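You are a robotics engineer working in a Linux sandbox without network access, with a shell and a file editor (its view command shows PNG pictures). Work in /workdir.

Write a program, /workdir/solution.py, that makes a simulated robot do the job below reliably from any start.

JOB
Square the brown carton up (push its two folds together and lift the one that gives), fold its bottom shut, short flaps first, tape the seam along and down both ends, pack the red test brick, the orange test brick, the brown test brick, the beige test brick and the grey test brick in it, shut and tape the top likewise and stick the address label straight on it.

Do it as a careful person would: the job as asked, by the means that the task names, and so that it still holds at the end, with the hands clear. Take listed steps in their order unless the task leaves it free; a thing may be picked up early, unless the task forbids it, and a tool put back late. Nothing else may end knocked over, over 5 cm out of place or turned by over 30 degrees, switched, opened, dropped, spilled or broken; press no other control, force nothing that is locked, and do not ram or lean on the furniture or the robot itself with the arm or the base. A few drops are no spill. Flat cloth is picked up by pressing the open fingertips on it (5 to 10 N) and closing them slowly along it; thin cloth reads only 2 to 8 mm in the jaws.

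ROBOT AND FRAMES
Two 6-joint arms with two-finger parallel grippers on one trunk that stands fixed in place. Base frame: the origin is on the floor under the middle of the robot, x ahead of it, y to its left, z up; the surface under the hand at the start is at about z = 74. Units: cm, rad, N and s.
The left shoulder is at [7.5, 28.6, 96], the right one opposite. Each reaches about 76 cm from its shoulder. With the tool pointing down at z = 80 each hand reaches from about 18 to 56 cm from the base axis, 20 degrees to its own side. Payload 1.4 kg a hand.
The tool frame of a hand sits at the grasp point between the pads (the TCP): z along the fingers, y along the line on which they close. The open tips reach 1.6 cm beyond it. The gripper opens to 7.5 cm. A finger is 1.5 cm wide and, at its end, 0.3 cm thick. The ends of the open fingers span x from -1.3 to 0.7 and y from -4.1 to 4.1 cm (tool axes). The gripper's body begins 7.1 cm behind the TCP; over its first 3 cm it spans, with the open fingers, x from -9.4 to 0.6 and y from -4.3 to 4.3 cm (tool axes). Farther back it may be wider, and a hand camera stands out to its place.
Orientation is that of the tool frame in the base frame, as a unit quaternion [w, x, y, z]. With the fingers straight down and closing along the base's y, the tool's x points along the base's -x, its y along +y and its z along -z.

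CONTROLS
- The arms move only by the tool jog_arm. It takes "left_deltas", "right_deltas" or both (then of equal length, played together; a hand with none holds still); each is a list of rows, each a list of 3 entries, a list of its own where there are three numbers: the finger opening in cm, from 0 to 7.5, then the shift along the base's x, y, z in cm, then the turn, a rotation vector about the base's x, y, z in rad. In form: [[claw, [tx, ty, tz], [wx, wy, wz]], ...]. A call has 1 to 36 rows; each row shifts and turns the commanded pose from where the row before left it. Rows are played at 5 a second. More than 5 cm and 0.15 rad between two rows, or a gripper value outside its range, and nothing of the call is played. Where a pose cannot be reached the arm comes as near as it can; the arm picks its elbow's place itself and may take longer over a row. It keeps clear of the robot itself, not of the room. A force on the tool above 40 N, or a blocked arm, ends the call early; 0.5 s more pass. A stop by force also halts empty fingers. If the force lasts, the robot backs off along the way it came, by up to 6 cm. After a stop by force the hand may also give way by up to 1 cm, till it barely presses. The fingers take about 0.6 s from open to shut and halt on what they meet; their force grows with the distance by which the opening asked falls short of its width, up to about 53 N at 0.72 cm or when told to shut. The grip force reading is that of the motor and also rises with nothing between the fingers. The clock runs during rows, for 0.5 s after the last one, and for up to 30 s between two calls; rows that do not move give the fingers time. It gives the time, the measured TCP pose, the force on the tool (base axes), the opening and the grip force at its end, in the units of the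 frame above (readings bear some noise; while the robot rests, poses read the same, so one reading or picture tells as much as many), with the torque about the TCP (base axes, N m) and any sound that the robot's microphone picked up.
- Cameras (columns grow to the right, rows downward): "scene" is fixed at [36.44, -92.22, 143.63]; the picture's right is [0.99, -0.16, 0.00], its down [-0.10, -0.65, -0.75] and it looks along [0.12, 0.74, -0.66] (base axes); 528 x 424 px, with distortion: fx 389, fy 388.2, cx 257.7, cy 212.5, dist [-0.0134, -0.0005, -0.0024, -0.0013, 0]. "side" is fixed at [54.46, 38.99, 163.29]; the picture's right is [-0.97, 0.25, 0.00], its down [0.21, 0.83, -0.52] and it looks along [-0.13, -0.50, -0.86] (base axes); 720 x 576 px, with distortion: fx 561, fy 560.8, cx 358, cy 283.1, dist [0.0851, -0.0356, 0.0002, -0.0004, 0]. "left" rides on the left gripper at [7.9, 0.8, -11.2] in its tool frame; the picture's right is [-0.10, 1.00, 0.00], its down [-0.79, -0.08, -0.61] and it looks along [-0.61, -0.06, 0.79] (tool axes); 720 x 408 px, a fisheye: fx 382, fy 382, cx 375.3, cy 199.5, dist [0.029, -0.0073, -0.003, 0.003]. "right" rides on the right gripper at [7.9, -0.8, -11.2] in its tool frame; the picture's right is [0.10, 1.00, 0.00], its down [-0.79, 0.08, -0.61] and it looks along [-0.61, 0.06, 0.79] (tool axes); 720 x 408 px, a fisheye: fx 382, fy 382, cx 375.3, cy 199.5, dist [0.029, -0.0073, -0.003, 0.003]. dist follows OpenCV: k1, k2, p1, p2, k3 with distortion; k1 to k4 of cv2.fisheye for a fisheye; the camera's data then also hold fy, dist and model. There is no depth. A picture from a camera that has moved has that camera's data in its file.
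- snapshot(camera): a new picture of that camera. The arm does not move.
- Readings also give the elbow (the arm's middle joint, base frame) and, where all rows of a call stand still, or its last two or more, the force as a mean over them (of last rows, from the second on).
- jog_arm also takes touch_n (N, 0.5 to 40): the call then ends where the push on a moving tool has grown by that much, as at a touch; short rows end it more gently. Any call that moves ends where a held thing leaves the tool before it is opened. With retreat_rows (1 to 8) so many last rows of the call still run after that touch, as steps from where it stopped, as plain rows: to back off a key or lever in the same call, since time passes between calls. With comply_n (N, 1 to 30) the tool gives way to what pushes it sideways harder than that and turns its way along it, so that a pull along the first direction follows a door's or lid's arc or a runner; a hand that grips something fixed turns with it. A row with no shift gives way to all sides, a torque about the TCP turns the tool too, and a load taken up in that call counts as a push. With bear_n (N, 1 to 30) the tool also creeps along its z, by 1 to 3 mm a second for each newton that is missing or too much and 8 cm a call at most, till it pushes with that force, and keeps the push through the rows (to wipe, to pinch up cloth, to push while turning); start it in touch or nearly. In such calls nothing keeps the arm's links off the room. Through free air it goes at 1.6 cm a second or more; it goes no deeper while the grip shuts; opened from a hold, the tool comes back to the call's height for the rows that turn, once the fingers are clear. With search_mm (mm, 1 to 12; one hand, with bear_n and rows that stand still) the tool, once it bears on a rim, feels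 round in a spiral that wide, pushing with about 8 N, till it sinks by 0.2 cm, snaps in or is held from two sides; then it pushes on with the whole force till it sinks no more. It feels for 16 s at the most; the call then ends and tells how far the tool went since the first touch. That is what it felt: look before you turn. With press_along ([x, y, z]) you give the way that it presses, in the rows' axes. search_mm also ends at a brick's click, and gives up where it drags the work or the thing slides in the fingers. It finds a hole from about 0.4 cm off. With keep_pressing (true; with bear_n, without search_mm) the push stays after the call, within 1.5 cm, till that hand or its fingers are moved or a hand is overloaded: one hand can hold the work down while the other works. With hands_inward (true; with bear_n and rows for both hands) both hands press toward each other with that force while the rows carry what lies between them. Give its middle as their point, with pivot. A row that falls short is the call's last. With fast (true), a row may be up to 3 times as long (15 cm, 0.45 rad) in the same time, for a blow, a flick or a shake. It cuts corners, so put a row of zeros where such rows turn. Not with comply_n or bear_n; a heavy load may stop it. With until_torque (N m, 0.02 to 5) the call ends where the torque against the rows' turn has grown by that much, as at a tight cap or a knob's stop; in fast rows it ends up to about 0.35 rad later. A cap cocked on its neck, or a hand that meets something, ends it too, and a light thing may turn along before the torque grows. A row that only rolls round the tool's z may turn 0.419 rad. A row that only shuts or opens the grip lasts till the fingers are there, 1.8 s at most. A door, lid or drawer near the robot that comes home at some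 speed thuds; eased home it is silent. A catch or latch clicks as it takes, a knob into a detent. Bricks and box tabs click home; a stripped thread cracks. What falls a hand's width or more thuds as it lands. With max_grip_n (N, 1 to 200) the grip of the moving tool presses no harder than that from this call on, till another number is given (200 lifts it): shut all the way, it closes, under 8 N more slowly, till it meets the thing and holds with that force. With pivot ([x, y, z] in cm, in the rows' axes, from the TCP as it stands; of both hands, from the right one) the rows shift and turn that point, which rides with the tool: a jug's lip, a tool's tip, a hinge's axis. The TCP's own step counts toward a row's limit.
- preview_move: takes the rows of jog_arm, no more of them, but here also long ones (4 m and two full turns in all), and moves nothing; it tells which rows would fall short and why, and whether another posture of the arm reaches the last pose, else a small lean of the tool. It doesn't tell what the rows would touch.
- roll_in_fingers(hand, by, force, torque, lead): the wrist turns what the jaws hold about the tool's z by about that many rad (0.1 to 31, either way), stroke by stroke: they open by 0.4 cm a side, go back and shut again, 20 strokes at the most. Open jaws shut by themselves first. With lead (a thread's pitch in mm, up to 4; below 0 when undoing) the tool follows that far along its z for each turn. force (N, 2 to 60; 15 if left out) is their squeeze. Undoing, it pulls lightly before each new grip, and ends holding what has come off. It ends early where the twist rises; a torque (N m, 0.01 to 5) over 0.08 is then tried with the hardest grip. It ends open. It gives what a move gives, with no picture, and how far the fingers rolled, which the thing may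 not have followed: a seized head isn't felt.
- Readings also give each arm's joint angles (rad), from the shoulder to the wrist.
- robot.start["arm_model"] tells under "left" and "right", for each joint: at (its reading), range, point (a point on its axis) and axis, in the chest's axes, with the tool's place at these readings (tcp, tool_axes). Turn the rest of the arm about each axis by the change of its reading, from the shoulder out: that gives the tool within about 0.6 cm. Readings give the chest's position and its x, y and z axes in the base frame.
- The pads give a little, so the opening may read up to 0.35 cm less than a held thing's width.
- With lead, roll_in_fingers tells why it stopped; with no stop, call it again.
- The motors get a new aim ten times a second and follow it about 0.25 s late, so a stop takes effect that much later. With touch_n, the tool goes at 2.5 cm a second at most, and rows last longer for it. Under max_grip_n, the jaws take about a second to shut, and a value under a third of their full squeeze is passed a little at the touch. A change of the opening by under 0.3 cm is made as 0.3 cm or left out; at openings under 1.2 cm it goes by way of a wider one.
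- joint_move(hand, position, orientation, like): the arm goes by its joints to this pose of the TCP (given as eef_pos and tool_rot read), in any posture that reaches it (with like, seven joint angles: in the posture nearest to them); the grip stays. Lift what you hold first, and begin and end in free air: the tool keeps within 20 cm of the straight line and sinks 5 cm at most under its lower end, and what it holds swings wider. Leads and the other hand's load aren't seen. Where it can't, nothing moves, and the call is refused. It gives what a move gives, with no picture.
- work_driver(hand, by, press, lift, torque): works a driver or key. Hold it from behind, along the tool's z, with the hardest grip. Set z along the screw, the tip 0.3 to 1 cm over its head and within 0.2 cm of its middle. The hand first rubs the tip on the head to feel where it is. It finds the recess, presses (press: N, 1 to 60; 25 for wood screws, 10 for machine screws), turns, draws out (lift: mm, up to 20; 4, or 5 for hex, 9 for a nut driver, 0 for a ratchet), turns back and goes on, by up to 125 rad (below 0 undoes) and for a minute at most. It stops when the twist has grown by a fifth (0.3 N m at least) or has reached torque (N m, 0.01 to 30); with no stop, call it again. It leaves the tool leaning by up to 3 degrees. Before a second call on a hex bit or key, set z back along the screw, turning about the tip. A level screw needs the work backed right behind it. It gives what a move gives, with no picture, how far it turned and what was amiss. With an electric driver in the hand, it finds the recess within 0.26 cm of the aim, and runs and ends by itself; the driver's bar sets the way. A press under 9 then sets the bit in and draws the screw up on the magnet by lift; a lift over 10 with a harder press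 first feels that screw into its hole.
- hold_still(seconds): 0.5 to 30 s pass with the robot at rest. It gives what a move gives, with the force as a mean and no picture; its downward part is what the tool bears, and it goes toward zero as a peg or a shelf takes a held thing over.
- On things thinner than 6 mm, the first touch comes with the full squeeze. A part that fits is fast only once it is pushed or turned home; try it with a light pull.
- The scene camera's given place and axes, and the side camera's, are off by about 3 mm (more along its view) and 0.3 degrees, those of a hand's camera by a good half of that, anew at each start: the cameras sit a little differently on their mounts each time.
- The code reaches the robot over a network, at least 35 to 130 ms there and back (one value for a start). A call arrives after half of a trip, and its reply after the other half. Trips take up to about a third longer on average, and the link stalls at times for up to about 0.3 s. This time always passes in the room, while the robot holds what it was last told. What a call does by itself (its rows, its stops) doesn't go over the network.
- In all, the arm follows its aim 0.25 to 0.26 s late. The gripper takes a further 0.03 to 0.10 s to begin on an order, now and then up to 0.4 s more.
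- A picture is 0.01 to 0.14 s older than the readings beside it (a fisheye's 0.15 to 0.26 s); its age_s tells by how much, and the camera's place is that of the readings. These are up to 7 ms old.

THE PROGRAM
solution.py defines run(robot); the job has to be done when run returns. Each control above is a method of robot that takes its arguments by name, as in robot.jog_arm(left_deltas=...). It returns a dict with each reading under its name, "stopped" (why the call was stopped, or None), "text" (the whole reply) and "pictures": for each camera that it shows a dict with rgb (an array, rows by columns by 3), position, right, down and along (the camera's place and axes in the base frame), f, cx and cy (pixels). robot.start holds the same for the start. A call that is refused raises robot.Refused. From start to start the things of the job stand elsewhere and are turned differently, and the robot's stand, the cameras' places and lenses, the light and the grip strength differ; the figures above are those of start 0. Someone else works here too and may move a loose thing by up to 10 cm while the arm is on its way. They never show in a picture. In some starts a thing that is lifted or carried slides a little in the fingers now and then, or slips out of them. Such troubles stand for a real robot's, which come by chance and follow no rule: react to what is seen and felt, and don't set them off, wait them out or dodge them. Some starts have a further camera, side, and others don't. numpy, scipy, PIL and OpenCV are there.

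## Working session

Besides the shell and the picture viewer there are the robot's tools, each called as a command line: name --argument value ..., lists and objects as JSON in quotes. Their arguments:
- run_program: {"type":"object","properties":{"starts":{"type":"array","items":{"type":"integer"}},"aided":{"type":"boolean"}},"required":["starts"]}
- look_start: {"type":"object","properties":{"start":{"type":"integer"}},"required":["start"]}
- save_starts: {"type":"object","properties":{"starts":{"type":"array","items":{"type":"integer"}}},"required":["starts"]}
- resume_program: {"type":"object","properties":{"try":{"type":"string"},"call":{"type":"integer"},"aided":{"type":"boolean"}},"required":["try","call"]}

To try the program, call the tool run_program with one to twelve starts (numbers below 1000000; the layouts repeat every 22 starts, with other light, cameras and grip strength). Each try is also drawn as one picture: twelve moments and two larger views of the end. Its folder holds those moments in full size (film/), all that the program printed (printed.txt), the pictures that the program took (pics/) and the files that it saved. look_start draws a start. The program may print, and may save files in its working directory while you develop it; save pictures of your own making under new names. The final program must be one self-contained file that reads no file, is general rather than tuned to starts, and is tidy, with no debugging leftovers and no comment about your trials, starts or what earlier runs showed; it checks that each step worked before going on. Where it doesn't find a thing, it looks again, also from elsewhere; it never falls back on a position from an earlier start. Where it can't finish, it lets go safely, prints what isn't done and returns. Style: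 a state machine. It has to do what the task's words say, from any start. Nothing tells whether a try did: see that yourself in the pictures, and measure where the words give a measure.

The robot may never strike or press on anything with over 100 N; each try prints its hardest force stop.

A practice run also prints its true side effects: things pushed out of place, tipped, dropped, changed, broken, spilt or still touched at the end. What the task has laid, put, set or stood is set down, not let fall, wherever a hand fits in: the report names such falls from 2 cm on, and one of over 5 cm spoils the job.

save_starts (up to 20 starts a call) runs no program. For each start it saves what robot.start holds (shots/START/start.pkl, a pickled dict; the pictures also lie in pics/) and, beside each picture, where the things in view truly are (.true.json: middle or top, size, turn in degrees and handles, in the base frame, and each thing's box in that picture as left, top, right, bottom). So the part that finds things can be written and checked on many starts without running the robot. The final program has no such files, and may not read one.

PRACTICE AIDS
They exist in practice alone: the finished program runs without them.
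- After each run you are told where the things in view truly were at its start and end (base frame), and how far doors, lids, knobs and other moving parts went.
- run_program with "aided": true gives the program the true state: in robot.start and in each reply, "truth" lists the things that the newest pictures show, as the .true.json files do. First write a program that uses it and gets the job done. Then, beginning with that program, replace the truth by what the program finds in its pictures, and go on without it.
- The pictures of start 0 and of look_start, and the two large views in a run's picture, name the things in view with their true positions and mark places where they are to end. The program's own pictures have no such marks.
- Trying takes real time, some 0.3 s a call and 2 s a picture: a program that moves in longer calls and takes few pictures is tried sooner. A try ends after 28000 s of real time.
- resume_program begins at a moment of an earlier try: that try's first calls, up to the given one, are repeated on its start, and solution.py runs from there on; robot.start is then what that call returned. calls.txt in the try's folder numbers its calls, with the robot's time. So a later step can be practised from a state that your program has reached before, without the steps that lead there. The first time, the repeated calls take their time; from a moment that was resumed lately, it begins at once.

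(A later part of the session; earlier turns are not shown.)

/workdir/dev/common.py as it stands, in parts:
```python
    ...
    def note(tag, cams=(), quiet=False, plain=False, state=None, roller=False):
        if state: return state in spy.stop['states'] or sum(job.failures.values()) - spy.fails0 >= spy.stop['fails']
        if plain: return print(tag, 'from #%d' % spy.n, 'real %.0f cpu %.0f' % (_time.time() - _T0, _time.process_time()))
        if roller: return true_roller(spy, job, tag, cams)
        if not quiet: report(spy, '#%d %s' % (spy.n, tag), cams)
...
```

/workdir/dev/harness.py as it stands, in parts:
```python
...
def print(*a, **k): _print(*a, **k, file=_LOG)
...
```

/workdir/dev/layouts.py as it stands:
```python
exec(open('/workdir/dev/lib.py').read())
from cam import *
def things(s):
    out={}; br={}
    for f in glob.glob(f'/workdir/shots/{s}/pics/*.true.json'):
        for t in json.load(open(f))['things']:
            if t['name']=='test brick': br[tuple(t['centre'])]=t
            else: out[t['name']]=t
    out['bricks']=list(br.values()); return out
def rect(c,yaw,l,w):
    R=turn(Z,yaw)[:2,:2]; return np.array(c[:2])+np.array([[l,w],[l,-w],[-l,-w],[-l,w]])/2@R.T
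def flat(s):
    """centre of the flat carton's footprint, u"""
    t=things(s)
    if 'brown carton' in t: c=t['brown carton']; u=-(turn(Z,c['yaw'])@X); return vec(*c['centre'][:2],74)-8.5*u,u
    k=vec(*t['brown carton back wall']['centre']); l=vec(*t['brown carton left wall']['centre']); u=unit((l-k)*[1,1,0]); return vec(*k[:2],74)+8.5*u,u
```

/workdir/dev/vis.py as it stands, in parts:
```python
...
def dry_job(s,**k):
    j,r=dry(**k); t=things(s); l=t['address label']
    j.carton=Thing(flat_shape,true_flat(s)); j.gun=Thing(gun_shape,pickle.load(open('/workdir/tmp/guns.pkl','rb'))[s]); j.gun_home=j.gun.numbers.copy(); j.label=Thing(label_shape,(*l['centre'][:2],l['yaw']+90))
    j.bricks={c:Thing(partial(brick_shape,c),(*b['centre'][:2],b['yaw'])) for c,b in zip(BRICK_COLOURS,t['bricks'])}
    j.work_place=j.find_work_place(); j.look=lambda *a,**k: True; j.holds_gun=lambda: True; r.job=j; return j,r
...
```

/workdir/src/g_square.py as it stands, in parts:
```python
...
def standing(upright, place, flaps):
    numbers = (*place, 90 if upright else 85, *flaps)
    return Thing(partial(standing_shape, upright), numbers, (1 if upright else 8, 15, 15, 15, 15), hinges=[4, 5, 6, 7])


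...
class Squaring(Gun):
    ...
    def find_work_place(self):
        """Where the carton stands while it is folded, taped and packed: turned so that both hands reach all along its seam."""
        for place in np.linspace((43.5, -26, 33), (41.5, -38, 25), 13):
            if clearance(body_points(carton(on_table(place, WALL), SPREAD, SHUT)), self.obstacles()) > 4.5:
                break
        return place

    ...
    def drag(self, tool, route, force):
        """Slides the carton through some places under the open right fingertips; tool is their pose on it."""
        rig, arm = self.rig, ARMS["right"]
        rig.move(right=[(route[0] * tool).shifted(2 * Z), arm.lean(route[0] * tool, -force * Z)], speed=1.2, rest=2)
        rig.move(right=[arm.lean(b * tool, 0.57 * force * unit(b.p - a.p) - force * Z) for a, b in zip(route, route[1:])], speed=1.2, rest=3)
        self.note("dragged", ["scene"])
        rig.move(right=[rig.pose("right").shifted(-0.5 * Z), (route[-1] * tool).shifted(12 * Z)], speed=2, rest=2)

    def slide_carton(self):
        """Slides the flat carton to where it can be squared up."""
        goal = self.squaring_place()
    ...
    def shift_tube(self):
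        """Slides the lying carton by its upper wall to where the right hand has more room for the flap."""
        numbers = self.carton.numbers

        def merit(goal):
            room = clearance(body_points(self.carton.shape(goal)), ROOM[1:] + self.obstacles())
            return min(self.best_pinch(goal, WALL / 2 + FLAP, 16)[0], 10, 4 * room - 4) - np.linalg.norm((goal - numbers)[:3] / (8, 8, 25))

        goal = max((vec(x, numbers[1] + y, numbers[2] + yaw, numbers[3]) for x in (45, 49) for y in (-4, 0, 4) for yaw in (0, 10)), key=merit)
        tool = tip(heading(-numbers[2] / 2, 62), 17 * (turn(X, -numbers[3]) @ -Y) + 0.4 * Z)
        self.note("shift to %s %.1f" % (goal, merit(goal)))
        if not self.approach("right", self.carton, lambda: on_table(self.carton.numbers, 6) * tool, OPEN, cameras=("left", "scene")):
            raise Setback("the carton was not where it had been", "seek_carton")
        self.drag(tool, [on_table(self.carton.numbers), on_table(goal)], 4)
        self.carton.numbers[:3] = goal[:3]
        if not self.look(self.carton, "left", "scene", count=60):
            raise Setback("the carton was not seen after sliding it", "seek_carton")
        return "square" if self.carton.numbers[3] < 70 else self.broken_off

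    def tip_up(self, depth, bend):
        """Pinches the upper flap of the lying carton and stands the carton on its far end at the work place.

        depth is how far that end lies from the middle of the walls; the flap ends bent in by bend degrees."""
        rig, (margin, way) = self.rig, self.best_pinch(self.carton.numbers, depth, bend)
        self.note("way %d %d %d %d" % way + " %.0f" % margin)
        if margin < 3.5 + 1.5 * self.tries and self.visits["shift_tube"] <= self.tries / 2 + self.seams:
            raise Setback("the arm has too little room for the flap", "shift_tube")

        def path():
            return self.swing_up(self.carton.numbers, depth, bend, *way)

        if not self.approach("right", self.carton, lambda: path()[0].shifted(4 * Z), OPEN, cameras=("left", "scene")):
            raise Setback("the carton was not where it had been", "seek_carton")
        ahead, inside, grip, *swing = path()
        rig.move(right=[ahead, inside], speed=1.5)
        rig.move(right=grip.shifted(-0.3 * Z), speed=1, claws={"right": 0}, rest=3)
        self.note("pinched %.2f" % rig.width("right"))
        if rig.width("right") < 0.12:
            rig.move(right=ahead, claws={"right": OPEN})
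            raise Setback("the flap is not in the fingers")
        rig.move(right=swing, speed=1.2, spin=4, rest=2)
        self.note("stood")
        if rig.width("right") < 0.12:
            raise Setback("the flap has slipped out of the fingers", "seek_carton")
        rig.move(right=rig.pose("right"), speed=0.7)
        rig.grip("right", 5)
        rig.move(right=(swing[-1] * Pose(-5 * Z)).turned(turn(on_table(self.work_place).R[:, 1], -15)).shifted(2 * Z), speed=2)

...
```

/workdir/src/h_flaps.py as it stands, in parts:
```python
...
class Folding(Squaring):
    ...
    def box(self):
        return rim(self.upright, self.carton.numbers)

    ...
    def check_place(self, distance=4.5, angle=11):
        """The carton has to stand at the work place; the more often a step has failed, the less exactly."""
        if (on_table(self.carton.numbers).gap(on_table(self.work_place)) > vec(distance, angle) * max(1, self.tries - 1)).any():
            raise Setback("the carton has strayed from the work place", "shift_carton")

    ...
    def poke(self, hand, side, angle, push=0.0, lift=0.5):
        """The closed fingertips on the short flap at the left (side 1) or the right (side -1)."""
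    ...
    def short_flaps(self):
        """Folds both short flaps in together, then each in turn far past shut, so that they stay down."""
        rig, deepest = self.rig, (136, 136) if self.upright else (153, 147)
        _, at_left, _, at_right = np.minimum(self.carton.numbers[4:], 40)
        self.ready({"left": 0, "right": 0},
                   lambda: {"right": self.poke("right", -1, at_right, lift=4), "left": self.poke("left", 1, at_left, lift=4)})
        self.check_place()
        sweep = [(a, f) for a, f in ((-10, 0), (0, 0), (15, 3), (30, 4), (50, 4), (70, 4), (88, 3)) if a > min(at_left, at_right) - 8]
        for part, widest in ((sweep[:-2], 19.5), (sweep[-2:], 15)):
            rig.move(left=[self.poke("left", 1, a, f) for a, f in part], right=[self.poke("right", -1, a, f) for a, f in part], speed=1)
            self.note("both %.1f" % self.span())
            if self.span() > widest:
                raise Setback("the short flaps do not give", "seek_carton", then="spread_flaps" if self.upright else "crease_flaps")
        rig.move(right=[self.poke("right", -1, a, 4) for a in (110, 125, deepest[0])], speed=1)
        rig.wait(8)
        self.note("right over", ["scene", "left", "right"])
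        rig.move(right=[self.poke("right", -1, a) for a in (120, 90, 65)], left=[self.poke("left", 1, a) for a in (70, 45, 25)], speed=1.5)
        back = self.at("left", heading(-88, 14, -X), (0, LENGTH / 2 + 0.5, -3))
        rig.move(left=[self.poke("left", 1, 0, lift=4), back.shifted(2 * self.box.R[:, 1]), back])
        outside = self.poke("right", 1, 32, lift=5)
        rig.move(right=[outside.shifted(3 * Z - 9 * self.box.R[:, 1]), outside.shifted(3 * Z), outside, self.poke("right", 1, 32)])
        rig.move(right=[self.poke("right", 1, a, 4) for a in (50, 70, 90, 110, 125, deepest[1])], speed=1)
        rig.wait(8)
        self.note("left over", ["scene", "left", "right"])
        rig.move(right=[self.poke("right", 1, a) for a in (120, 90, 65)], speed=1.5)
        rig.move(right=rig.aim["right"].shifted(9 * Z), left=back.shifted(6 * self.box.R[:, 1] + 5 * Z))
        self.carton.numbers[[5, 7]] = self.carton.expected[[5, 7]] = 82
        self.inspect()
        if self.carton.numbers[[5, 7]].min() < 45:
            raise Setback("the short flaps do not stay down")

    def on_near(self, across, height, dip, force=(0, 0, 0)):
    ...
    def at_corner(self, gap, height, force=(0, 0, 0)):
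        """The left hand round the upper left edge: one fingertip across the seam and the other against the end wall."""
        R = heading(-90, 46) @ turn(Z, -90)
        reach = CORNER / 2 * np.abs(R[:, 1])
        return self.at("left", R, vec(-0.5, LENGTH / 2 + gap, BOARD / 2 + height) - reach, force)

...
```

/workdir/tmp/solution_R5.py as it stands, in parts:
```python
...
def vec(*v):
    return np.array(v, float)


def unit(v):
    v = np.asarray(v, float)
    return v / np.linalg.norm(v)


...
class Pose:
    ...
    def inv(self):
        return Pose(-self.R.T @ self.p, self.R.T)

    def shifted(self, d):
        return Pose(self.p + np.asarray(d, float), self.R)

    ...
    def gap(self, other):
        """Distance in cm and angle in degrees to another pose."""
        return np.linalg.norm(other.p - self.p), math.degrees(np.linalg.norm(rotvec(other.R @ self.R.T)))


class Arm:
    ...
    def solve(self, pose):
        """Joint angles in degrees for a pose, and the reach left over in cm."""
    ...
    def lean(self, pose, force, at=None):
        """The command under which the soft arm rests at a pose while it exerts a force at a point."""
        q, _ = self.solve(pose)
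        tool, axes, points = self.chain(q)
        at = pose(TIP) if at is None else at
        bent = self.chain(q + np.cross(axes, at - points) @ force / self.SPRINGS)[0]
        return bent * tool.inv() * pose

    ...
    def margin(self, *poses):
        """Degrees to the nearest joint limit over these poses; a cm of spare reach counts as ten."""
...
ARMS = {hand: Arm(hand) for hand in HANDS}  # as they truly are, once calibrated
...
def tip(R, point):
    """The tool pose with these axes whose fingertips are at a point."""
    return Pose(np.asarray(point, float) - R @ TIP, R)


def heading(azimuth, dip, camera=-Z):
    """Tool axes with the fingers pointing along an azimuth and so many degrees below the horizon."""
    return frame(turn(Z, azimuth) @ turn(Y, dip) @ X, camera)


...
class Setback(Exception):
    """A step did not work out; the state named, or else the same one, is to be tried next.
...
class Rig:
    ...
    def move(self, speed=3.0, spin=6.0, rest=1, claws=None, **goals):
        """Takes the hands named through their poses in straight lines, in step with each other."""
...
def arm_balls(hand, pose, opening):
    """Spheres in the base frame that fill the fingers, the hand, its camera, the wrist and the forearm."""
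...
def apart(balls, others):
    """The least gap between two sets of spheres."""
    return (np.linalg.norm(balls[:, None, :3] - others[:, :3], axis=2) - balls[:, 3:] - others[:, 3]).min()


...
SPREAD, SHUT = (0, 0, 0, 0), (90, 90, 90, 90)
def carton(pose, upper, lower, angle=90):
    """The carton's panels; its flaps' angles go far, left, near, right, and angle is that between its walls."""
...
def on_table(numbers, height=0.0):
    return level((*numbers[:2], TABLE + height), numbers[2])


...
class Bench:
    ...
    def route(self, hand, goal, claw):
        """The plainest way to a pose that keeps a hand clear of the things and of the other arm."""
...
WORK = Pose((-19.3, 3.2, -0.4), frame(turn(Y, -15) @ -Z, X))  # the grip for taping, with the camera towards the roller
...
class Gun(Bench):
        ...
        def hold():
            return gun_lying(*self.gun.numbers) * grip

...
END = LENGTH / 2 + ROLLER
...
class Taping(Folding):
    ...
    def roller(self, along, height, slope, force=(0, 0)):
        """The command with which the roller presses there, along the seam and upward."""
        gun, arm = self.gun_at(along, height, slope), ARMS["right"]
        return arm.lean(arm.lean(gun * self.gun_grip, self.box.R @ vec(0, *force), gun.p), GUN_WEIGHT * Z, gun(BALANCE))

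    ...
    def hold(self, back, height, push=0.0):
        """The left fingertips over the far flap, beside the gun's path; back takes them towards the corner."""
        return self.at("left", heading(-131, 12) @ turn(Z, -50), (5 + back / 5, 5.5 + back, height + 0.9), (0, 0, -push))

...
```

```bash
cd /workdir; for r in 081_start273 081_start274 077_start280 075_start256 075_start248; do echo "== $r"; grep -B5 -i "taping was stopped" runs/$r/log.txt | cut -c1-330; done
```

```text
== 081_start273
   TRUE #580 gun fit [ 0.58 -0.1  -0.03 -1.35 -1.07  0.41] 98/135 kbf 90; ktf 90; ftf 90; lbf 90; ltf 90; lw 89; carton [52.7, -21.3, 79.2] yaw -59.0 tilt 90; pe gun [57.5, -46.9, 99.0] yaw 117.0 tilt 90
#581 t1384 jog r p[ 58.2 -46.5  94. ] F[-2.  1. -1.] w2.18 stops so far: 8, the hardest at 42 N // stopped in row 9 (left hand): the held thing left the tool; the commanded pose is now the measured one
#582 t1385 jog l p[ 38.8 -16.4  84. ] F[-4.  4. 11.] w5.87 | r p[ 59.  -46.2  98.3] F[ 6. -4. -5.] w2.18 stops so far: 8, the hardest at 42 N
   #582 roll [-15.6  -5.8 107. ] -> [  1.4 -16.9  -4.2] rips 0 true [  1.  -16.9  -4.2] h 102 axis [-0.   -0.04] F [ 3. -7. -5.] box [ 0.2 -0.6] 1 left [-0.4 10.6 -1.8]
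#583 t1387 jog r p[ 61.6 -49.5 100.2] F[-7.  7. -6.] w2.18 stops so far: 8, the hardest at 42 N
tape: the taping was stopped
== 081_start274
   #205 roll [-15.6  -5.8 107. ] -> [ -0.3 -16.1  -5.9] rips 0 true [ -0.3 -16.7  -5.8] h 106 axis [0.01 0.  ] F [-1.  0. -1.] box [ 0.2 -0.5] 0 left [-0.8 10.7 -1.5]
#206 t474 jog l p[ 36.3 -19.7  94.5] F[0. 1. 1.] w5.51 | r p[ 56.6 -46.6 102.3] F[ 1. -0. -2.] w2.18 stops so far: 1 // stopped in row 10 (left hand): the held thing left the tool; the commanded pose is now the measured one
#207 t477 jog l p[ 36.2 -19.2  93.1] F[-8. 12. 12.] w5.81 | r p[ 56.4 -44.7 105.9] F[  8. -12.  -2.] w2.18 heard: rip // stops so far: 1
   #207 roll [-13.6  -5.8 107. ] -> [  1.2 -13.   -4.2] rips 1 true [  0.3 -14.3  -4.3] h 104 axis [ 0.02 -0.07] F [  0. -14.  -2.] box [ 0.5 -0.6] 2 left [-0.6 10.7 -1.7]
#208 t479 jog r p[ 58.5 -47.2 107.6] F[-6.  6. -7.] w2.18 stops so far: 1
tape: the taping was stopped
== 077_start280
#296 t659 jog r p[ 33.6  -5.6 107.4] F[ 0. -2.  5.] w2.20 heard: rip, rip, rip // stops so far: 1, the hardest at 40 N
   #296 roll [11.4  1.4 42. ] -> [-0.4 10.6  1.4] rips 11 true [-0.2  9.5  1.8] h 39 axis [0.07 0.  ] F [-1. -2.  5.] box [0.2 0.2] 1 left [4.6 5.  0.8]
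#297 t661 jog r p[ 32.2  -3.1 107.1] F[-1. -8. -8.] w2.20 right hand out of reach, approached as far as the arm can: row 9 (row 9: the arm would meet the other arm; short by 0.8 cm and 0.0 rad) // stops so far: 1, the hardest at 40 N
   #297 roll [14.7  1.6 40. ] -> [-0.  13.8  0.7] rips 11 true [ 0.6 12.8  1. ] h 40 axis [ 0.03 -0.01] F [-5. -7. -8.] box [0.2 0.2] 1 left [4.6 5.  0.7]
#298 t663 jog r p[ 32.7  -3.8 111.2] F[-0.  0. -6.] w2.20 stops so far: 1, the hardest at 40 N
tape: the taping was stopped
== 075_start256
#534 t1205 jog l p[ 39.1 -16.7  84.4] F[-0.  4.  2.] w5.51 | r p[ 58.5 -44.1  96.7] F[ 0. -1. -1.] w2.18 stopped in row 4 (left hand): the held thing left the tool; the commanded pose is now the measured one
#535 t1207 jog l p[ 39.1 -16.7  84.4] F[0. 3. 1.] w5.51 | r p[ 58.6 -44.   97.1] F[ 1. -1. -2.] w2.18 heard: snap, rip, snap, rip // stopped in row 4 (left hand): the held thing left the tool; the commanded pose is now the measured one
#536 t1208 jog l p[ 39.1 -16.7  84.4] F[0. 2. 2.] w5.51 | r p[ 58.7 -44.1  97.2] F[-2.  1. -2.] w2.18 heard: snap, rip, snap, rip // stopped in row 4 (left hand): the held thing left the tool; the commanded pose is now the measured one
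#537 t1210 jog l p[ 39.1 -16.7  84.4] F[-1.  2.  2.] w5.51 | r p[ 58.6 -44.   97.2] F[ 0. -0. -1.] w2.18 heard: snap, rip, snap, rip // stopped in row 4 (left hand): the held thing left the tool; the commanded pose is now the measured one
   #537 roll [-13.6  -5.8 107. ] -> [  0.9 -14.5  -5.4] rips 17 true [  1.2 -15.1  -5.6] h 103 axis [ 0.01 -0.03] F [ 0. -0. -1.] box [-0.2 -0.5] 0 left [-0.4 10.8 -1.3]
tape: the taping was stopped
== 075_start248
   #223 roll [-13.6   0.5 107. ] -> [ -0.6 -13.1  -0.2] rips 2 true [ -0.4 -14.4  -0.6] h 106 axis [-0.01 -0.01] F [-3.  4. -9.] box [1.1 0.9] 0 left [-1.2 10.1 -1.3]
#224 t499 jog l p[ 38.9 -15.5  91.1] F[ 1. -0.  9.] w5.49 | r p[ 56.3 -44.6 109.9] F[ 4. -4. -2.] w2.18 heard: rip // stops so far: 1 // stopped in row 10 (left hand): the arm was blocked; the commanded pose is now the measured one
   #224 roll [-13.6   0.5 105. ] -> [ -1.  -14.3  -1.1] rips 3 true [ -0.8 -14.3  -1.3] h 105 axis [0.04 0.  ] F [ 1. -6. -2.] box [1.1 0.3] 0 left [-1.3 10.3 -0.7]
#225 t500 jog r p[ 56.3 -45.1 108.7] F[ 0.  0. -2.] w2.18 stops so far: 1 // stopped in row 1 (left hand): the held thing left the tool; the commanded pose is now the measured one
#226 t502 jog l p[ 38.8 -15.5  91.1] F[-1. -0.  0.] w5.49 | r p[ 58.7 -47.6 111.6] F[-9.  7. -9.] w2.18 stops so far: 1
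tape: the taping was stopped
```

```bash
cd /workdir; cp -r src tmp/src_ctx23; python3 - <<'E'
import re
def sub(f,a,b):
    s=open(f).read(); assert s.count(a)==1,(f,a,s.count(a)); open(f,'w').write(s.replace(a,b))
g='src/g_square.py'
sub(g,'''        """Slides the carton through some places under the open right fingertips; tool is their pose on it."""
        rig, arm = self.rig, ARMS["right"]
        rig.move(right=[(route[0] * tool).shifted(2 * Z), arm.lean(route[0] * tool, -force * Z)], speed=1.2, rest=2)
        rig.move(right=[arm.lean(b * tool, 0.57 * force * unit(b.p - a.p) - force * Z) for a, b in zip(route, route[1:])], speed=1.2, rest=3)
''','''        """Slides the carton through some places under the open right fingertips; tool is their pose on it.

        The joints' friction takes some of the push off them on a way towards the robot, which is made up for."""
        rig, arm = self.rig, ARMS["right"]
        ways = [unit(b.p - a.p) for a, b in zip(route, route[1:])]
        pushes = [force * (0.57 * way - (1 + 0.4 * max(-way[0], 0)) * Z) for way in ways]
        rig.move(right=[(route[0] * tool).shifted(2 * Z), arm.lean(route[0] * tool, pushes[0] * Z)], speed=1.2, rest=2)
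        rig.move(right=[arm.lean(place * tool, push) for place, push in zip(route[1:], pushes)], speed=1.2, rest=3)
''')
sub(g,'''        goal = max((vec(x, numbers[1] + y, numbers[2] + yaw, numbers[3]) for x in (45, 49) for y in (-4, 0, 4) for yaw in (0, 10)), key=merit)''',
'''        goal = max((vec(x, numbers[1] + y, numbers[2] + yaw, numbers[3]) for x in (45, 49) for y in (-4, 0, 4) for yaw in (0, 6)), key=merit)''')
sub(g,"on_table(goal)], 4)","on_table(goal)], 3.4)")
sub(g,"if margin < 3.5 + 1.5 * self.tries","if margin < 2.5 + 1.5 * self.tries")
h='src/h_flaps.py'
sub(h,'''        """Folds both short flaps in together, then each in turn far past shut, so that they stay down."""''',
'''        """Folds both short flaps in together, then each in turn far past shut, so that they stay down. The left hand
        holds the carton meanwhile; if that slides away all the same, the creases are too slight."""''')
sub(h,'''        self.check_place()
        sweep = [''','''        self.check_place()
        before = self.box
        sweep = [''')
sub(h,'''        rig.move(right=[self.poke("right", -1, a, 4) for a in (110, 125, deepest[0])], speed=1)
''','''        rig.move(left=self.poke("left", 1, 90, 5.5), speed=1.5)
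        rig.move(right=[self.poke("right", -1, a, 4) for a in (110, 125, deepest[0])], speed=1)
''')
sub(h,'''        if self.carton.numbers[[5, 7]].min() < 45:
            raise Setback("the short flaps do not stay down")
''','''        self.note("slid %s" % before.inv()(self.box.p).round(1))
        if self.carton.numbers[[5, 7]].min() < 45:
            raise Setback("the short flaps do not stay down")
        if abs(before.inv()(self.box.p)[1]) > 2.4 and self.tries < 2:
            raise Setback("the carton slid away from the creasing")
''')
E
grep -n "def lean" -A14 src/*.py; cat tmp/t97.py | head -40; grep -n "def apart" -A8 src/*.py; grep -n "def arm_balls" -A22 src/*.py
```

```text
src/a_base.py:145:    def lean(self, pose, force, at=None):
src/a_base.py-146-        """The command under which the soft arm rests at a pose while it exerts a force at a point."""
src/a_base.py-147-        q, _ = self.solve(pose)
src/a_base.py-148-        tool, axes, points = self.chain(q)
src/a_base.py-149-        at = pose(TIP) if at is None else at
src/a_base.py-150-        bent = self.chain(q + np.cross(axes, at - points) @ force / self.SPRINGS)[0]
src/a_base.py-151-        return bent * tool.inv() * pose
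src/a_base.py-152-
src/a_base.py-153-    def nearest(self, pose):
src/a_base.py-154-        """The pose itself if it is within reach, else one that keeps its fingertips and gives up some of its turn."""
src/a_base.py-155-        low, high = (self.limits + self.RESERVE).T
src/a_base.py-156-        q, spare = self.solve(pose)
src/a_base.py-157-        if spare > 0 and (low <= q).all() and (q <= high).all():
src/a_base.py-158-            return pose
src/a_base.py-159-
exec(open('/workdir/dev/vis.py').read())
for s in (5,6,9,13,18,19):
    j,r=dry_job(s); p=j.squaring_place(); j.work_place=j.find_work_place(); print(s,np.round(j.carton.numbers),'->',np.round(p),'room %.2f'%j.squaring_room(p),j.best_pinch(vec(p[0]+1,p[1]+4,p[2]-2,82),WALL/2+FLAP,16), j.work_place)
j,r=dry_job(5); j.work_place=j.find_work_place()
j.carton=Thing(tube_shape,(39.9,-30.7,-10,78),(20,),hinges=[3]); j.broken_off='stand_up'
j.approach=lambda *a,**k: True; j.look=lambda *a,**k: True
def drag(tool,route,f): print([ (ease('right',q*tool).round(1), ease('right',(q*tool).shifted(6*Z)).round(1), (q*tool).p) for q in route], clearance(arm_balls('right',route[0]*tool,OPEN),blocks_of(j.carton.parts())))
j.drag=drag; j.note=lambda *a,**k: print(a)
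t=time.time(); print(j.shift_tube(), time.time()-t, j.best_pinch(j.carton.numbers,WALL/2+FLAP,16))
j,r=dry_job(16); j.work_place=j.find_work_place(); print(j.work_place)
for up in (False,True):
  j.upright=up; j.carton=standing(up,j.work_place,(0,75,0,80))
  for st in ((11,0,.5),(6.5,0,.5),(3,0,-1),(1.5,0,-3.2),(-.8,5,-3.4)):
    P=j.over_short_flaps(*st); print(up,st,ease('right',P).round(1),[apart(arm_balls('right',P,0),arm_balls('left',j.on_far(a,6),0)).round(1) for a in (0,28,52)], clearance(arm_balls('right',P,0),blocks_of([j.carton.parts()[i] for i in (1,7)])).round(1))
j.upright=False; j.carton=standing(False,(54,-26.3,55),(0,75,0,80))
for g in (3,0):
  e=at_end_walls(j.box * Pose((-5.5, 0, -4.5)), (-100, 32), (20, 26), 8*(g==0), g); print({h:ease(h,p).round(1) for h,p in e.items()},{h:clearance(arm_balls(h,p,0),j.obstacles()+ROOM).round(1) for h,p in e.items()})
src/c_clear.py:51:def apart(balls, others):
src/c_clear.py-52-    """The least gap between two sets of spheres."""
src/c_clear.py-53-    return (np.linalg.norm(balls[:, None, :3] - others[:, :3], axis=2) - balls[:, 3:] - others[:, 3]).min()
src/c_clear.py-54-
src/c_clear.py-55-
src/c_clear.py-56-PLATE = Block(Pose((3.5, 0, 87)), (27, 88, 5))  # the arms' own mounting plate
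src/c_clear.py-57-
src/c_clear.py-58-
src/c_clear.py-59-def ease(hand, *poses):
src/c_clear.py:30:def arm_balls(hand, pose, opening):
src/c_clear.py-31-    """Spheres in the base frame that fill the fingers, the hand, its camera, the wrist and the forearm."""
src/c_clear.py-32-    arm = ARMS[hand]
src/c_clear.py-33-    own = [(x, y, -8.6, 1.6) for x in (-7.9, -5.6, -3.2, -0.9) for y in (-2.8, 0, 2.8)]
src/c_clear.py-34-    own += [(-4.4, 0, z, 3.1) for z in (-11.5, -14)]
src/c_clear.py-35-    own += [(x, -0.1 * arm.sign * x, -11.8, 0.7) for x in np.linspace(0, 7, 6)] + [(8.6, -0.8 * arm.sign, -12.1, 2.0)]
src/c_clear.py-36-    balls = np.vstack([finger_balls(opening), own])
src/c_clear.py-37-    balls[:, :3] = pose(balls[:, :3])
src/c_clear.py-38-    _, axes, at = arm.chain(arm.solve(pose)[0])
src/c_clear.py-39-    up, fore = -arm.sign * axes[4], unit(turn(axes[2], arm.FORE_TILT) @ (at[3] - at[2]))
src/c_clear.py-40-    rest = [(*at[4], 3.6), (*(at[4] + 4 * up), 3.4), (*(at[4] + 7.5 * up), 3.0), (*at[3], 4.0)]
src/c_clear.py-41-    rest += [(*(at[3] - t * fore), 3.2) for t in np.linspace(4, 24, 6)]
src/c_clear.py-42-    rest += [(*(at[1] + t * (at[2] - at[1])), 4.2) for t in np.linspace(0, 1, 7)]
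src/c_clear.py-43-    return np.vstack([balls, rest])
src/c_clear.py-44-
src/c_clear.py-45-
src/c_clear.py-46-def clearance(balls, blocks):
src/c_clear.py-47-    """The least gap between spheres and blocks."""
src/c_clear.py-48-    return min(((block.distance(balls[:, :3]) - balls[:, 3]).min() for block in blocks), default=np.inf)
src/c_clear.py-49-
src/c_clear.py-50-
src/c_clear.py-51-def apart(balls, others):
src/c_clear.py-52-    """The least gap between two sets of spheres."""
```

```bash
cd /workdir; grep -E "both|right over|left over|inspected" runs/085_start3{24,35,46,13}/log.txt | cut -c1-300; grep -E "right over" -B4 runs/085_start324/log.txt | cut -c1-250
```

```text
runs/085_start324/log.txt:   TRUE #101 inspected lw 76; carton [35.4, -28.5, 87.6] yaw -57.0 tilt 90
runs/085_start324/log.txt:   TRUE #153 both 15.6 lbf 50; lw 85; rbf 47; carton [33.6, -30.4, 87.6] yaw -62.0 tilt 90
runs/085_start324/log.txt:   TRUE #154 both 12.1 lbf 78; lw 88; rbf 78; carton [34.1, -30.8, 87.6] yaw -63.0 tilt 90
runs/085_start324/log.txt:   TRUE #156 right over lbf 79; lw 88; rbf 156; carton [34.1, -30.9, 87.6] yaw -63.0 tilt 90
runs/085_start324/log.txt:   TRUE #164 left over lbf 155; lw 88; carton [33.7, -30.4, 87.6] yaw -64.0 tilt 90
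runs/085_start324/log.txt:   TRUE #175 inspected lbf 94; lw 88; rbf 95; carton [33.8, -30.4, 87.6] yaw -64.0 tilt 90; pe gun [40.6, -62.6, 76.9] yaw 31.0 tilt 0
runs/085_start335/log.txt:   TRUE #126 inspected lw 78; carton [35.2, -33.8, 87.6] yaw -66.0 tilt 90
runs/085_start335/log.txt:   TRUE #161 both 15.5 lbf 52; lw 86; rbf 50; carton [35.1, -35.9, 87.6] yaw -59.0 tilt 90
runs/085_start335/log.txt:   TRUE #162 both 11.9 lbf 84; lw 88; rbf 81; carton [35.3, -36.2, 87.6] yaw -59.0 tilt 90
runs/085_start335/log.txt:   TRUE #164 right over lbf 84; lw 88; rbf 149; carton [35.4, -36.3, 87.6] yaw -59.0 tilt 90
runs/085_start335/log.txt:   TRUE #172 left over lbf 150; lw 88; rbf 90; carton [34.4, -35.4, 88.2] yaw -60.0 tilt 89
runs/085_start335/log.txt:   TRUE #183 inspected lbf 91; lw 88; rbf 90; carton [34.5, -34.8, 87.6] yaw -63.0 tilt 90; pe gun [40.8, -63.5, 76.9] yaw 31.0 tilt 0
runs/085_start346/log.txt:   TRUE #99 inspected lw 76; carton [34.9, -26.7, 87.6] yaw -59.0 tilt 90
runs/085_start346/log.txt:   TRUE #135 both 15.3 kbf -3; lbf 48; lw 85; rbf 52; carton [36.3, -30.3, 87.6] yaw -53.0 tilt 90
runs/085_start346/log.txt:   TRUE #136 both 11.5 lbf 82; lw 88; rbf 82; carton [36.7, -30.9, 87.6] yaw -53.0 tilt 90
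runs/085_start346/log.txt:   TRUE #138 right over lbf 80; lw 88; rbf 138; carton [37.7, -32.0, 87.6] yaw -52.0 tilt 90
runs/085_start346/log.txt:   TRUE #146 left over ktf 3; lbf 153; lw 88; carton [36.3, -29.6, 89.7] yaw -52.0 tilt 90
runs/085_start346/log.txt:   TRUE #157 inspected lbf 104; lw 88; rbf 83; carton [36.0, -29.4, 87.6] yaw -55.0 tilt 90; pe gun [39.8, -61.5, 76.9] yaw 31.0 tilt 0
runs/085_start313/log.txt:   TRUE #134 inspected lw 83; carton [34.0, -35.6, 87.6] yaw -60.0 tilt 90
runs/085_start313/log.txt:   TRUE #170 both 15.0 lbf 44; lw 87; rbf 57; carton [35.8, -36.5, 87.6] yaw -58.0 tilt 90
runs/085_start313/log.txt:   TRUE #171 both 11.7 lbf 87; lw 88; rbf 85; carton [35.8, -36.6, 87.6] yaw -58.0 tilt 90
runs/085_start313/log.txt:   TRUE #173 right over lbf 87; lw 88; rbf 146; carton [35.9, -36.6, 87.6] yaw -58.0 tilt 90
runs/085_start313/log.txt:   TRUE #181 left over lbf 151; lw 88; carton [34.7, -35.0, 88.8] yaw -59.0 tilt 89
runs/085_start313/log.txt:   TRUE #192 inspected lbf 91; lw 88; rbf 88; carton [34.8, -34.8, 87.6] yaw -63.0 tilt 90; pe gun [40.5, -62.9, 76.9] yaw 29.0 tilt 0
   TRUE #153 both 15.6 lbf 50; lw 85; rbf 47; carton [33.6, -30.4, 87.6] yaw -62.0 tilt 90
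      box est [ 41.4 -27.1  27.7  85.3  -4.4  23.   -1.   25.3] true [ 41.3 -26.3  92.7] 28 left tip [-0.1  7.9  4.4] aim [0.1 8.2 1.4] F [-0. 10.  4.] q [ 53.  27. 103. -19.  84.  86.] right tip [-0.1 -7.8  4.2] aim [-1.  -5.6  2.8] F [ 2. -6.  4.] 
   TRUE #154 both 12.1 lbf 78; lw 88; rbf 78; carton [34.1, -30.8, 87.6] yaw -63.0 tilt 90
      box est [ 41.4 -27.1  27.7  85.3  -4.4  23.   -1.   25.3] true [ 41.8 -26.9  92.7] 27 left tip [0.  5.5 2. ] aim [-0.1  7.  -3.2] F [-1.  8.  6.] q [ 53.  34. 100. -25.  85.  86.] right tip [ 0.1 -6.6  1.2] aim [-0.9 -5.2 -0.8] F [ 2. -5.  5.] 
   TRUE #156 right over lbf 79; lw 88; rbf 156; carton [34.1, -30.9, 87.6] yaw -63.0 tilt 90
```

```bash
cd /workdir; cat > tmp/t100.py <<'E'
exec(open('/workdir/dev/vis.py').read())
for s in (11,4,5,16):
    j,r=dry_job(s); j.work_place=j.find_work_place(); j.gun_grip=WORK
    for up in (False,True):
        j.upright=up; j.carton=standing(up,j.work_place,SHUT)
        L=ARMS['left'].lean(j.at_corner(0,0), j.box.R@vec(0,-2,-11))
        out=[]
        for st in ((-11.1,1.37,86,(0,-8)),(-6,1.37,82,(0.5,-8)),(-2,1.37,78,(0.5,-8))):
            R=j.roller(*st); out.append((apart(arm_balls('right',R,0),arm_balls('left',L,5.5)).round(1), round(ARMS['right'].margin(R),1), round(ARMS['right'].solve(R)[1],1)))
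        L2=ARMS['left'].lean(j.hold(1.5,0), j.box.R@vec(0,0,-20)); R=j.roller(END+1.2,1.6,40)
        print(s,j.work_place,up,out,'left margin',round(ARMS['left'].margin(L),1),'trail',round(L.gap(j.at_corner(0,0))[0],1),'end',apart(arm_balls('right',R,0),arm_balls('left',L2,0)).round(1))
j,r=dry_job(5)
tool = tip(heading(0, 62), (0, -8.5, 1.0))
for p in ((46,-20,5),(56,-14,5),(60,-10,0)):
    P=on_table(p)*tool; print(p,[ARMS['right'].lean(P,vec(-4*k,0,-7*(1+.4*k))).gap(P)[0].round(1) for k in (0,.7,1)], ARMS['right'].margin(ARMS['right'].lean(P,vec(-4,0,-9.8))))
j.work_place=j.find_work_place()
for up in (False,True):
  for wp in ((43.5,-26,33),(41.5,-38,25)):
    j.upright=up; j.carton=standing(up,wp,SPREAD); P=j.poke('left',1,90,5.5); print(up,wp,P.gap(j.poke('left',1,82))[0].round(1),ARMS['left'].margin(P).round(1), [apart(arm_balls('left',P,0),arm_balls('right',j.poke('right',-1,a,4),0)).round(1) for a in (90,110,125,150)],[apart(arm_balls('left',j.poke('left',1,88,3),0),arm_balls('right',j.poke('right',-1,a,4),0)).round(1) for a in (90,110,125,150)])
E
python3 tmp/t100.py
```

```text
11 [ 43.5 -26.   33. ] False [(np.float64(18.4), np.float64(35.6), 12.4), (np.float64(18.2), np.float64(42.5), 16.6), (np.float64(16.9), np.float64(51.6), 19.4)] left margin 34.1 trail 9.4 end 9.9
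11 [ 43.5 -26.   33. ] True [(np.float64(20.3), np.float64(35.6), 18.1), (np.float64(20.1), np.float64(42.5), 22.9), (np.float64(17.3), np.float64(40.0), 26.3)] left margin 34.1 trail 9.4 end 8.7
4 [ 43.5 -26.   33. ] False [(np.float64(18.4), np.float64(35.6), 12.4), (np.float64(18.2), np.float64(42.5), 16.6), (np.float64(16.9), np.float64(51.6), 19.4)] left margin 34.1 trail 9.4 end 9.9
4 [ 43.5 -26.   33. ] True [(np.float64(20.3), np.float64(35.6), 18.1), (np.float64(20.1), np.float64(42.5), 22.9), (np.float64(17.3), np.float64(40.0), 26.3)] left margin 34.1 trail 9.4 end 8.7
5 [ 42.33 -33.    28.33] False [(np.float64(15.0), np.float64(30.0), 11.2), (np.float64(14.8), np.float64(35.3), 15.8), (np.float64(14.6), np.float64(42.7), 19.1)] left margin 34.5 trail 10.2 end 13.4
5 [ 42.33 -33.    28.33] True [(np.float64(17.4), np.float64(30.0), 16.8), (np.float64(17.2), np.float64(35.3), 22.2), (np.float64(17.0), np.float64(40.7), 26.0)] left margin 34.5 trail 10.2 end 11.2
16 [ 43.5 -26.   33. ] False [(np.float64(18.4), np.float64(35.6), 12.4), (np.float64(18.2), np.float64(42.5), 16.6), (np.float64(16.9), np.float64(51.6), 19.4)] left margin 34.1 trail 9.4 end 9.9
16 [ 43.5 -26.   33. ] True [(np.float64(20.3), np.float64(35.6), 18.1), (np.float64(20.1), np.float64(42.5), 22.9), (np.float64(17.3), np.float64(40.0), 26.3)] left margin 34.1 trail 9.4 end 8.7
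(46, -20, 5) [np.float64(3.6), np.float64(7.2), np.float64(8.7)] 51.61923985993987
(56, -14, 5) [np.float64(4.4), np.float64(8.0), np.float64(9.5)] 62.211683390097676
(60, -10, 0) [np.float64(4.8), np.float64(8.3), np.float64(9.8)] 53.56667059911669
False (43.5, -26, 33) 7.6 31.7 [np.float64(8.8), np.float64(7.2), np.float64(7.0), np.float64(7.1)] [np.float64(7.0), np.float64(5.8), np.float64(4.9), np.float64(4.3)]
False (41.5, -38, 25) 8.4 32.4 [np.float64(9.3), np.float64(7.5), np.float64(7.1), np.float64(7.7)] [np.float64(7.1), np.float64(5.9), np.float64(5.2), np.float64(4.7)]
True (43.5, -26, 33) 7.5 31.7 [np.float64(8.9), np.float64(7.5), np.float64(7.2), np.float64(7.4)] [np.float64(7.1), np.float64(6.0), np.float64(5.0), np.float64(4.4)]
True (41.5, -38, 25) 8.5 32.4 [np.float64(9.5), np.float64(7.8), np.float64(7.5), np.float64(8.1)] [np.float64(7.3), np.float64(6.0), np.float64(5.4), np.float64(4.9)]
```

```bash
cd /workdir; grep -h -E "route [-0-9.]+ to" -A7 runs/085_start3{24,35,13}/log.txt runs/08[23]*/log.txt | grep -E "route|jog|dragged|true" | cut -c1-260 | head -60; grep -n "blocked" runs/08*/log.txt | cut -c1-220 | head
```

```text
   TRUE #35 route 1.5 to [ 40.   -30.    12.98] carton [45.1, -23.4, 74.2] yaw -77.0 tilt 0
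   TRUE #37 dragged carton [43.7, -29.4, 74.2] yaw -83.0 tilt 0
   TRUE #34 route 1.5 to [ 40. -36.   0.] carton [52.0, -26.5, 74.2] yaw -90.0 tilt 0
   TRUE #36 dragged carton [46.0, -38.0, 74.5] yaw -102.0 tilt 2
   TRUE #42 route 1.5 to [ 40. -36.   0.] carton [46.0, -38.0, 74.2] yaw -102.0 tilt 0
   TRUE #44 dragged carton [41.6, -37.2, 74.2] yaw -97.0 tilt 0
   TRUE #51 route 1.5 to [ 40. -36.   0.] carton [41.6, -37.2, 74.2] yaw -97.0 tilt 0
   TRUE #53 dragged carton [41.4, -37.3, 74.2] yaw -97.0 tilt 0
   TRUE #59 route 1.5 to [ 40. -36.   0.] carton [41.4, -37.3, 74.2] yaw -97.0 tilt 0
   TRUE #61 dragged carton [41.0, -37.1, 74.2] yaw -96.0 tilt 0
   TRUE #34 route 1.5 to [ 40. -36.   0.] carton [52.0, -26.5, 74.2] yaw -90.0 tilt 0
   TRUE #36 dragged carton [44.5, -36.8, 74.3] yaw -96.0 tilt 1
   TRUE #43 route 1.5 to [ 40. -36.   0.] carton [44.4, -36.8, 74.2] yaw -96.0 tilt 0
   TRUE #45 dragged carton [40.4, -36.2, 74.2] yaw -93.0 tilt 0
   TRUE #35 route 1.5 to [ 48.   -20.    19.36] carton [48.4, -13.6, 74.2] yaw -71.0 tilt 0
   TRUE #35 route 1.5 to [ 44.   -30.    -4.67] carton [52.3, -23.2, 74.2] yaw -95.0 tilt 0
   TRUE #37 route 1.5 to [ 50.   -16.    -0.73] carton [52.0, -6.5, 74.2] yaw -90.0 tilt 0
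   TRUE #37 route 1.5 to [ 44.   -34.    13.14] carton [45.1, -23.4, 74.2] yaw -77.0 tilt 0
   TRUE #78 route 1.5 to [ 42.  -28.   24.8] carton [46.3, -37.4, 74.2] yaw -64.0 tilt 0
#86 t184 jog l p[ 35.9 -14.8  84.3] F[ 1. -0.  1.] w7.47 | r p[ 53.6 -53.3  87.6] F[-0.  1.  2.] w7.50 stops so far: 1 // stopped in row 3 (right hand): the arm was blocked; the commanded pose is now the measured one
#87 t186 jog l p[ 35.9 -14.9  85.5] F[ 5. -9. -3.] w7.47 | r p[ 53.6 -52.9  87.1] F[-4.  2.  1.] w7.50 stops so far: 1
#90 t189 jog l p[ 37.3 -17.5  78.9] F[-3.  4.  1.] w0.00 stops so far: 1
#91 t192 jog l p[ 36.8 -17.1  76.9] F[-1.  1.  6.] w0.00 stops so far: 1
   TRUE #132 route 1.5 to [ 42.   -20.    38.32] carton [42.1, -33.3, 74.2] yaw -52.0 tilt 0
#133 t272 jog r p[ 45.7 -39.4  76.6] F[-2. -1. 14.] w7.47 stops so far: 2
#134 t277 jog r p[ 45.4 -26.4  76.3] F[ 5. -6.  5.] w7.50 stops so far: 2
#135 t280 jog r p[ 45.3 -26.5  88.2] F[ 0. -0. -3.] w7.50 stops so far: 2
#138 t282 jog r p[ 45.9 -27.9  85.6] F[-0.  0.  3.] w7.50 stops so far: 2
   TRUE #141 route 1.5 to [ 42.   -28.    26.49] carton [43.1, -20.4, 74.2] yaw -64.0 tilt 0
#142 t288 jog r p[ 45.3 -28.5  76.3] F[-3.  1. 15.] w7.47 stops so far: 2
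#143 t292 jog r p[ 44.  -34.9  76.3] F[6. 0. 7.] w7.50 stops so far: 2
#144 t296 jog r p[ 44.4 -34.8  88. ] F[ 0. -0. -3.] w7.50 stops so far: 2
#147 t301 jog l p[ 33.2 -15.2  85.2] F[-1.  4.  1.] w7.47 stops so far: 2
#148 t304 jog r p[ 52.6 -50.   84.1] F[ 9. -6.  1.] w7.50 stops so far: 2
   TRUE #34 route 1.5 to [ 42.   -30.    27.91] carton [46.6, -28.2, 74.2] yaw -61.0 tilt 0
   TRUE #34 route 1.5 to [ 46.   -28.     3.23] carton [39.5, -18.5, 74.2] yaw -87.0 tilt 0
   TRUE #35 route 1.5 to [ 40.   -30.    12.95] carton [45.1, -23.4, 74.2] yaw -77.0 tilt 0
   TRUE #37 route 1.5 to [ 42. -32.  13.] carton [45.1, -23.4, 74.2] yaw -77.0 tilt 0
runs/080_start266/log.txt:68:#205 t456 jog l p[ 29.4 -17.6  92.1] F[-3. 10. -2.] w0.00 | r p[ 42.2 -42.3  89.2] F[  5. -11.   0.] w0.00 stops so far: 1 // stopped in row 17 (left hand): the arm was blocked (hand on somet
runs/080_start266/log.txt:182:#301 t685 jog l p[ 28.5 -18.7  91.6] F[-3.  7. -2.] w0.00 | r p[ 43.7 -42.9  88.7] F[ 4. -9. -0.] w0.00 stops so far: 2 // stopped in row 16 (left hand): the arm was blocked (hand on somethi
runs/080_start279/log.txt:201:#491 t1100 jog l p[ 33.  -16.5  81.4] F[-6.  8. -5.] w0.00 | r p[ 48.2 -40.2  80.8] F[ 4. -7.  2.] w0.00 stops so far: 1 // stopped in row 18 (left hand): the arm was blocked (hand on someth
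runs/080_start279/log.txt:203:#493 t1104 jog l p[ 32.  -16.9  81.3] F[-6. 13. -2.] w0.00 | r p[ 46.2 -41.8  81. ] F[ 9. -9. -4.] w0.00 stops so far: 2 // stopped in row 14 (left hand): the arm was blocked (hand on someth
runs/081_start271/log.txt:200:#475 t1125 jog l p[ 31.9 -17.5  81.3] F[ 0.  4. -3.] w0.00 | r p[ 45.2 -42.4  80.6] F[ 5. -3. -0.] w0.00 stops so far: 1 // stopped in row 7 (left hand): the arm was blocked (hand on somethi
runs/081_start273/log.txt:177:#418 t941 jog r p[ 58.  -39.3  91.8] F[-1. -0.  0.] w0.00 stops so far: 2, the hardest at 40 N // stopped in row 22 (right hand): the arm was blocked (hand on something outside); the command
runs/081_start273/log.txt:223:#462 t1069 jog r p[ 56.8 -40.7  92.1] F[-1.  0.  2.] w0.00 stops so far: 6, the hardest at 42 N // stopped in row 22 (right hand): the arm was blocked (hand on something outside); the comman
runs/081_start273/log.txt:229:#467 t1089 jog r p[ 51.5 -19.4 104.2] F[-3. -1.  0.] w0.00 stops so far: 7, the hardest at 42 N // stopped in row 12 (right hand): the arm was blocked (hand on something outside); the comman
runs/081_start274/log.txt:57:#161 t382 jog l p[ 29.4 -17.4  90.3] F[-3.  7. -2.] w0.00 | r p[ 42.4 -41.4  89. ] F[ 4. -9.  0.] w0.00 stops so far: 1 // stopped in row 16 (left hand): the arm was blocked (hand on somethin
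runs/082_start302/log.txt:28:#86 t184 jog l p[ 35.9 -14.8  84.3] F[ 1. -0.  1.] w7.47 | r p[ 53.6 -53.3  87.6] F[-0.  1.  2.] w7.50 stops so far: 1 // stopped in row 3 (right hand): the arm was blocked; the commanded pos
```

```bash
cd /workdir; sed -i 's/(1 + 0.4 \* max(-way\[0\], 0))/(1 + 0.28 * max(-way[0], 0))/' src/g_square.py; sed -i 's/self.poke("left", 1, 90, 5.5)/self.poke("left", 1, 90, 5)/' src/h_flaps.py; grep -n "0.28\|90, 5)" src/g_square.py src/h_flaps.py; dev/final tmp/final_try.py; dev/lint tmp/final_try.py; dev/final; cp solution.py tmp/solution_R6.py; python3 -m py_compile solution.py; wc -l solution.py; grep -n "note\|truth\|open(" solution.py | head; python3 tmp/t97.py 2>&1 | sed -n 7,9p | cut -c1-400
```

```text
src/g_square.py:66:        pushes = [force * (0.57 * way - (1 + 0.28 * max(-way[0], 0)) * Z) for way in ways]
src/h_flaps.py:177:        rig.move(left=self.poke("left", 1, 90, 5), speed=1.5)
built tmp/final_try.py 2448 lines
unused top ['run']
undefined hand top
undefined c top
undefined x top
undefined a top
undefined y top
undefined tilt top
unused methods []
attrs never read []
self attrs never set []
unused in fit {'values'}
long lines []
built /workdir/solution.py 2448 lines
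2448 solution.py
('shift to [ 45.  -34.7  -4.   78. ] 9.2',)
[(np.float64(48.2), np.float64(41.1), array([ 38.54, -34.12,  92.44])), (np.float64(53.0), np.float64(39.5), array([ 44.  , -38.24,  92.44]))] -0.07423277939660691
stand_up 3.3536641597747803 (np.float64(11.057533972437426), (1, 0, -2, 29))
```

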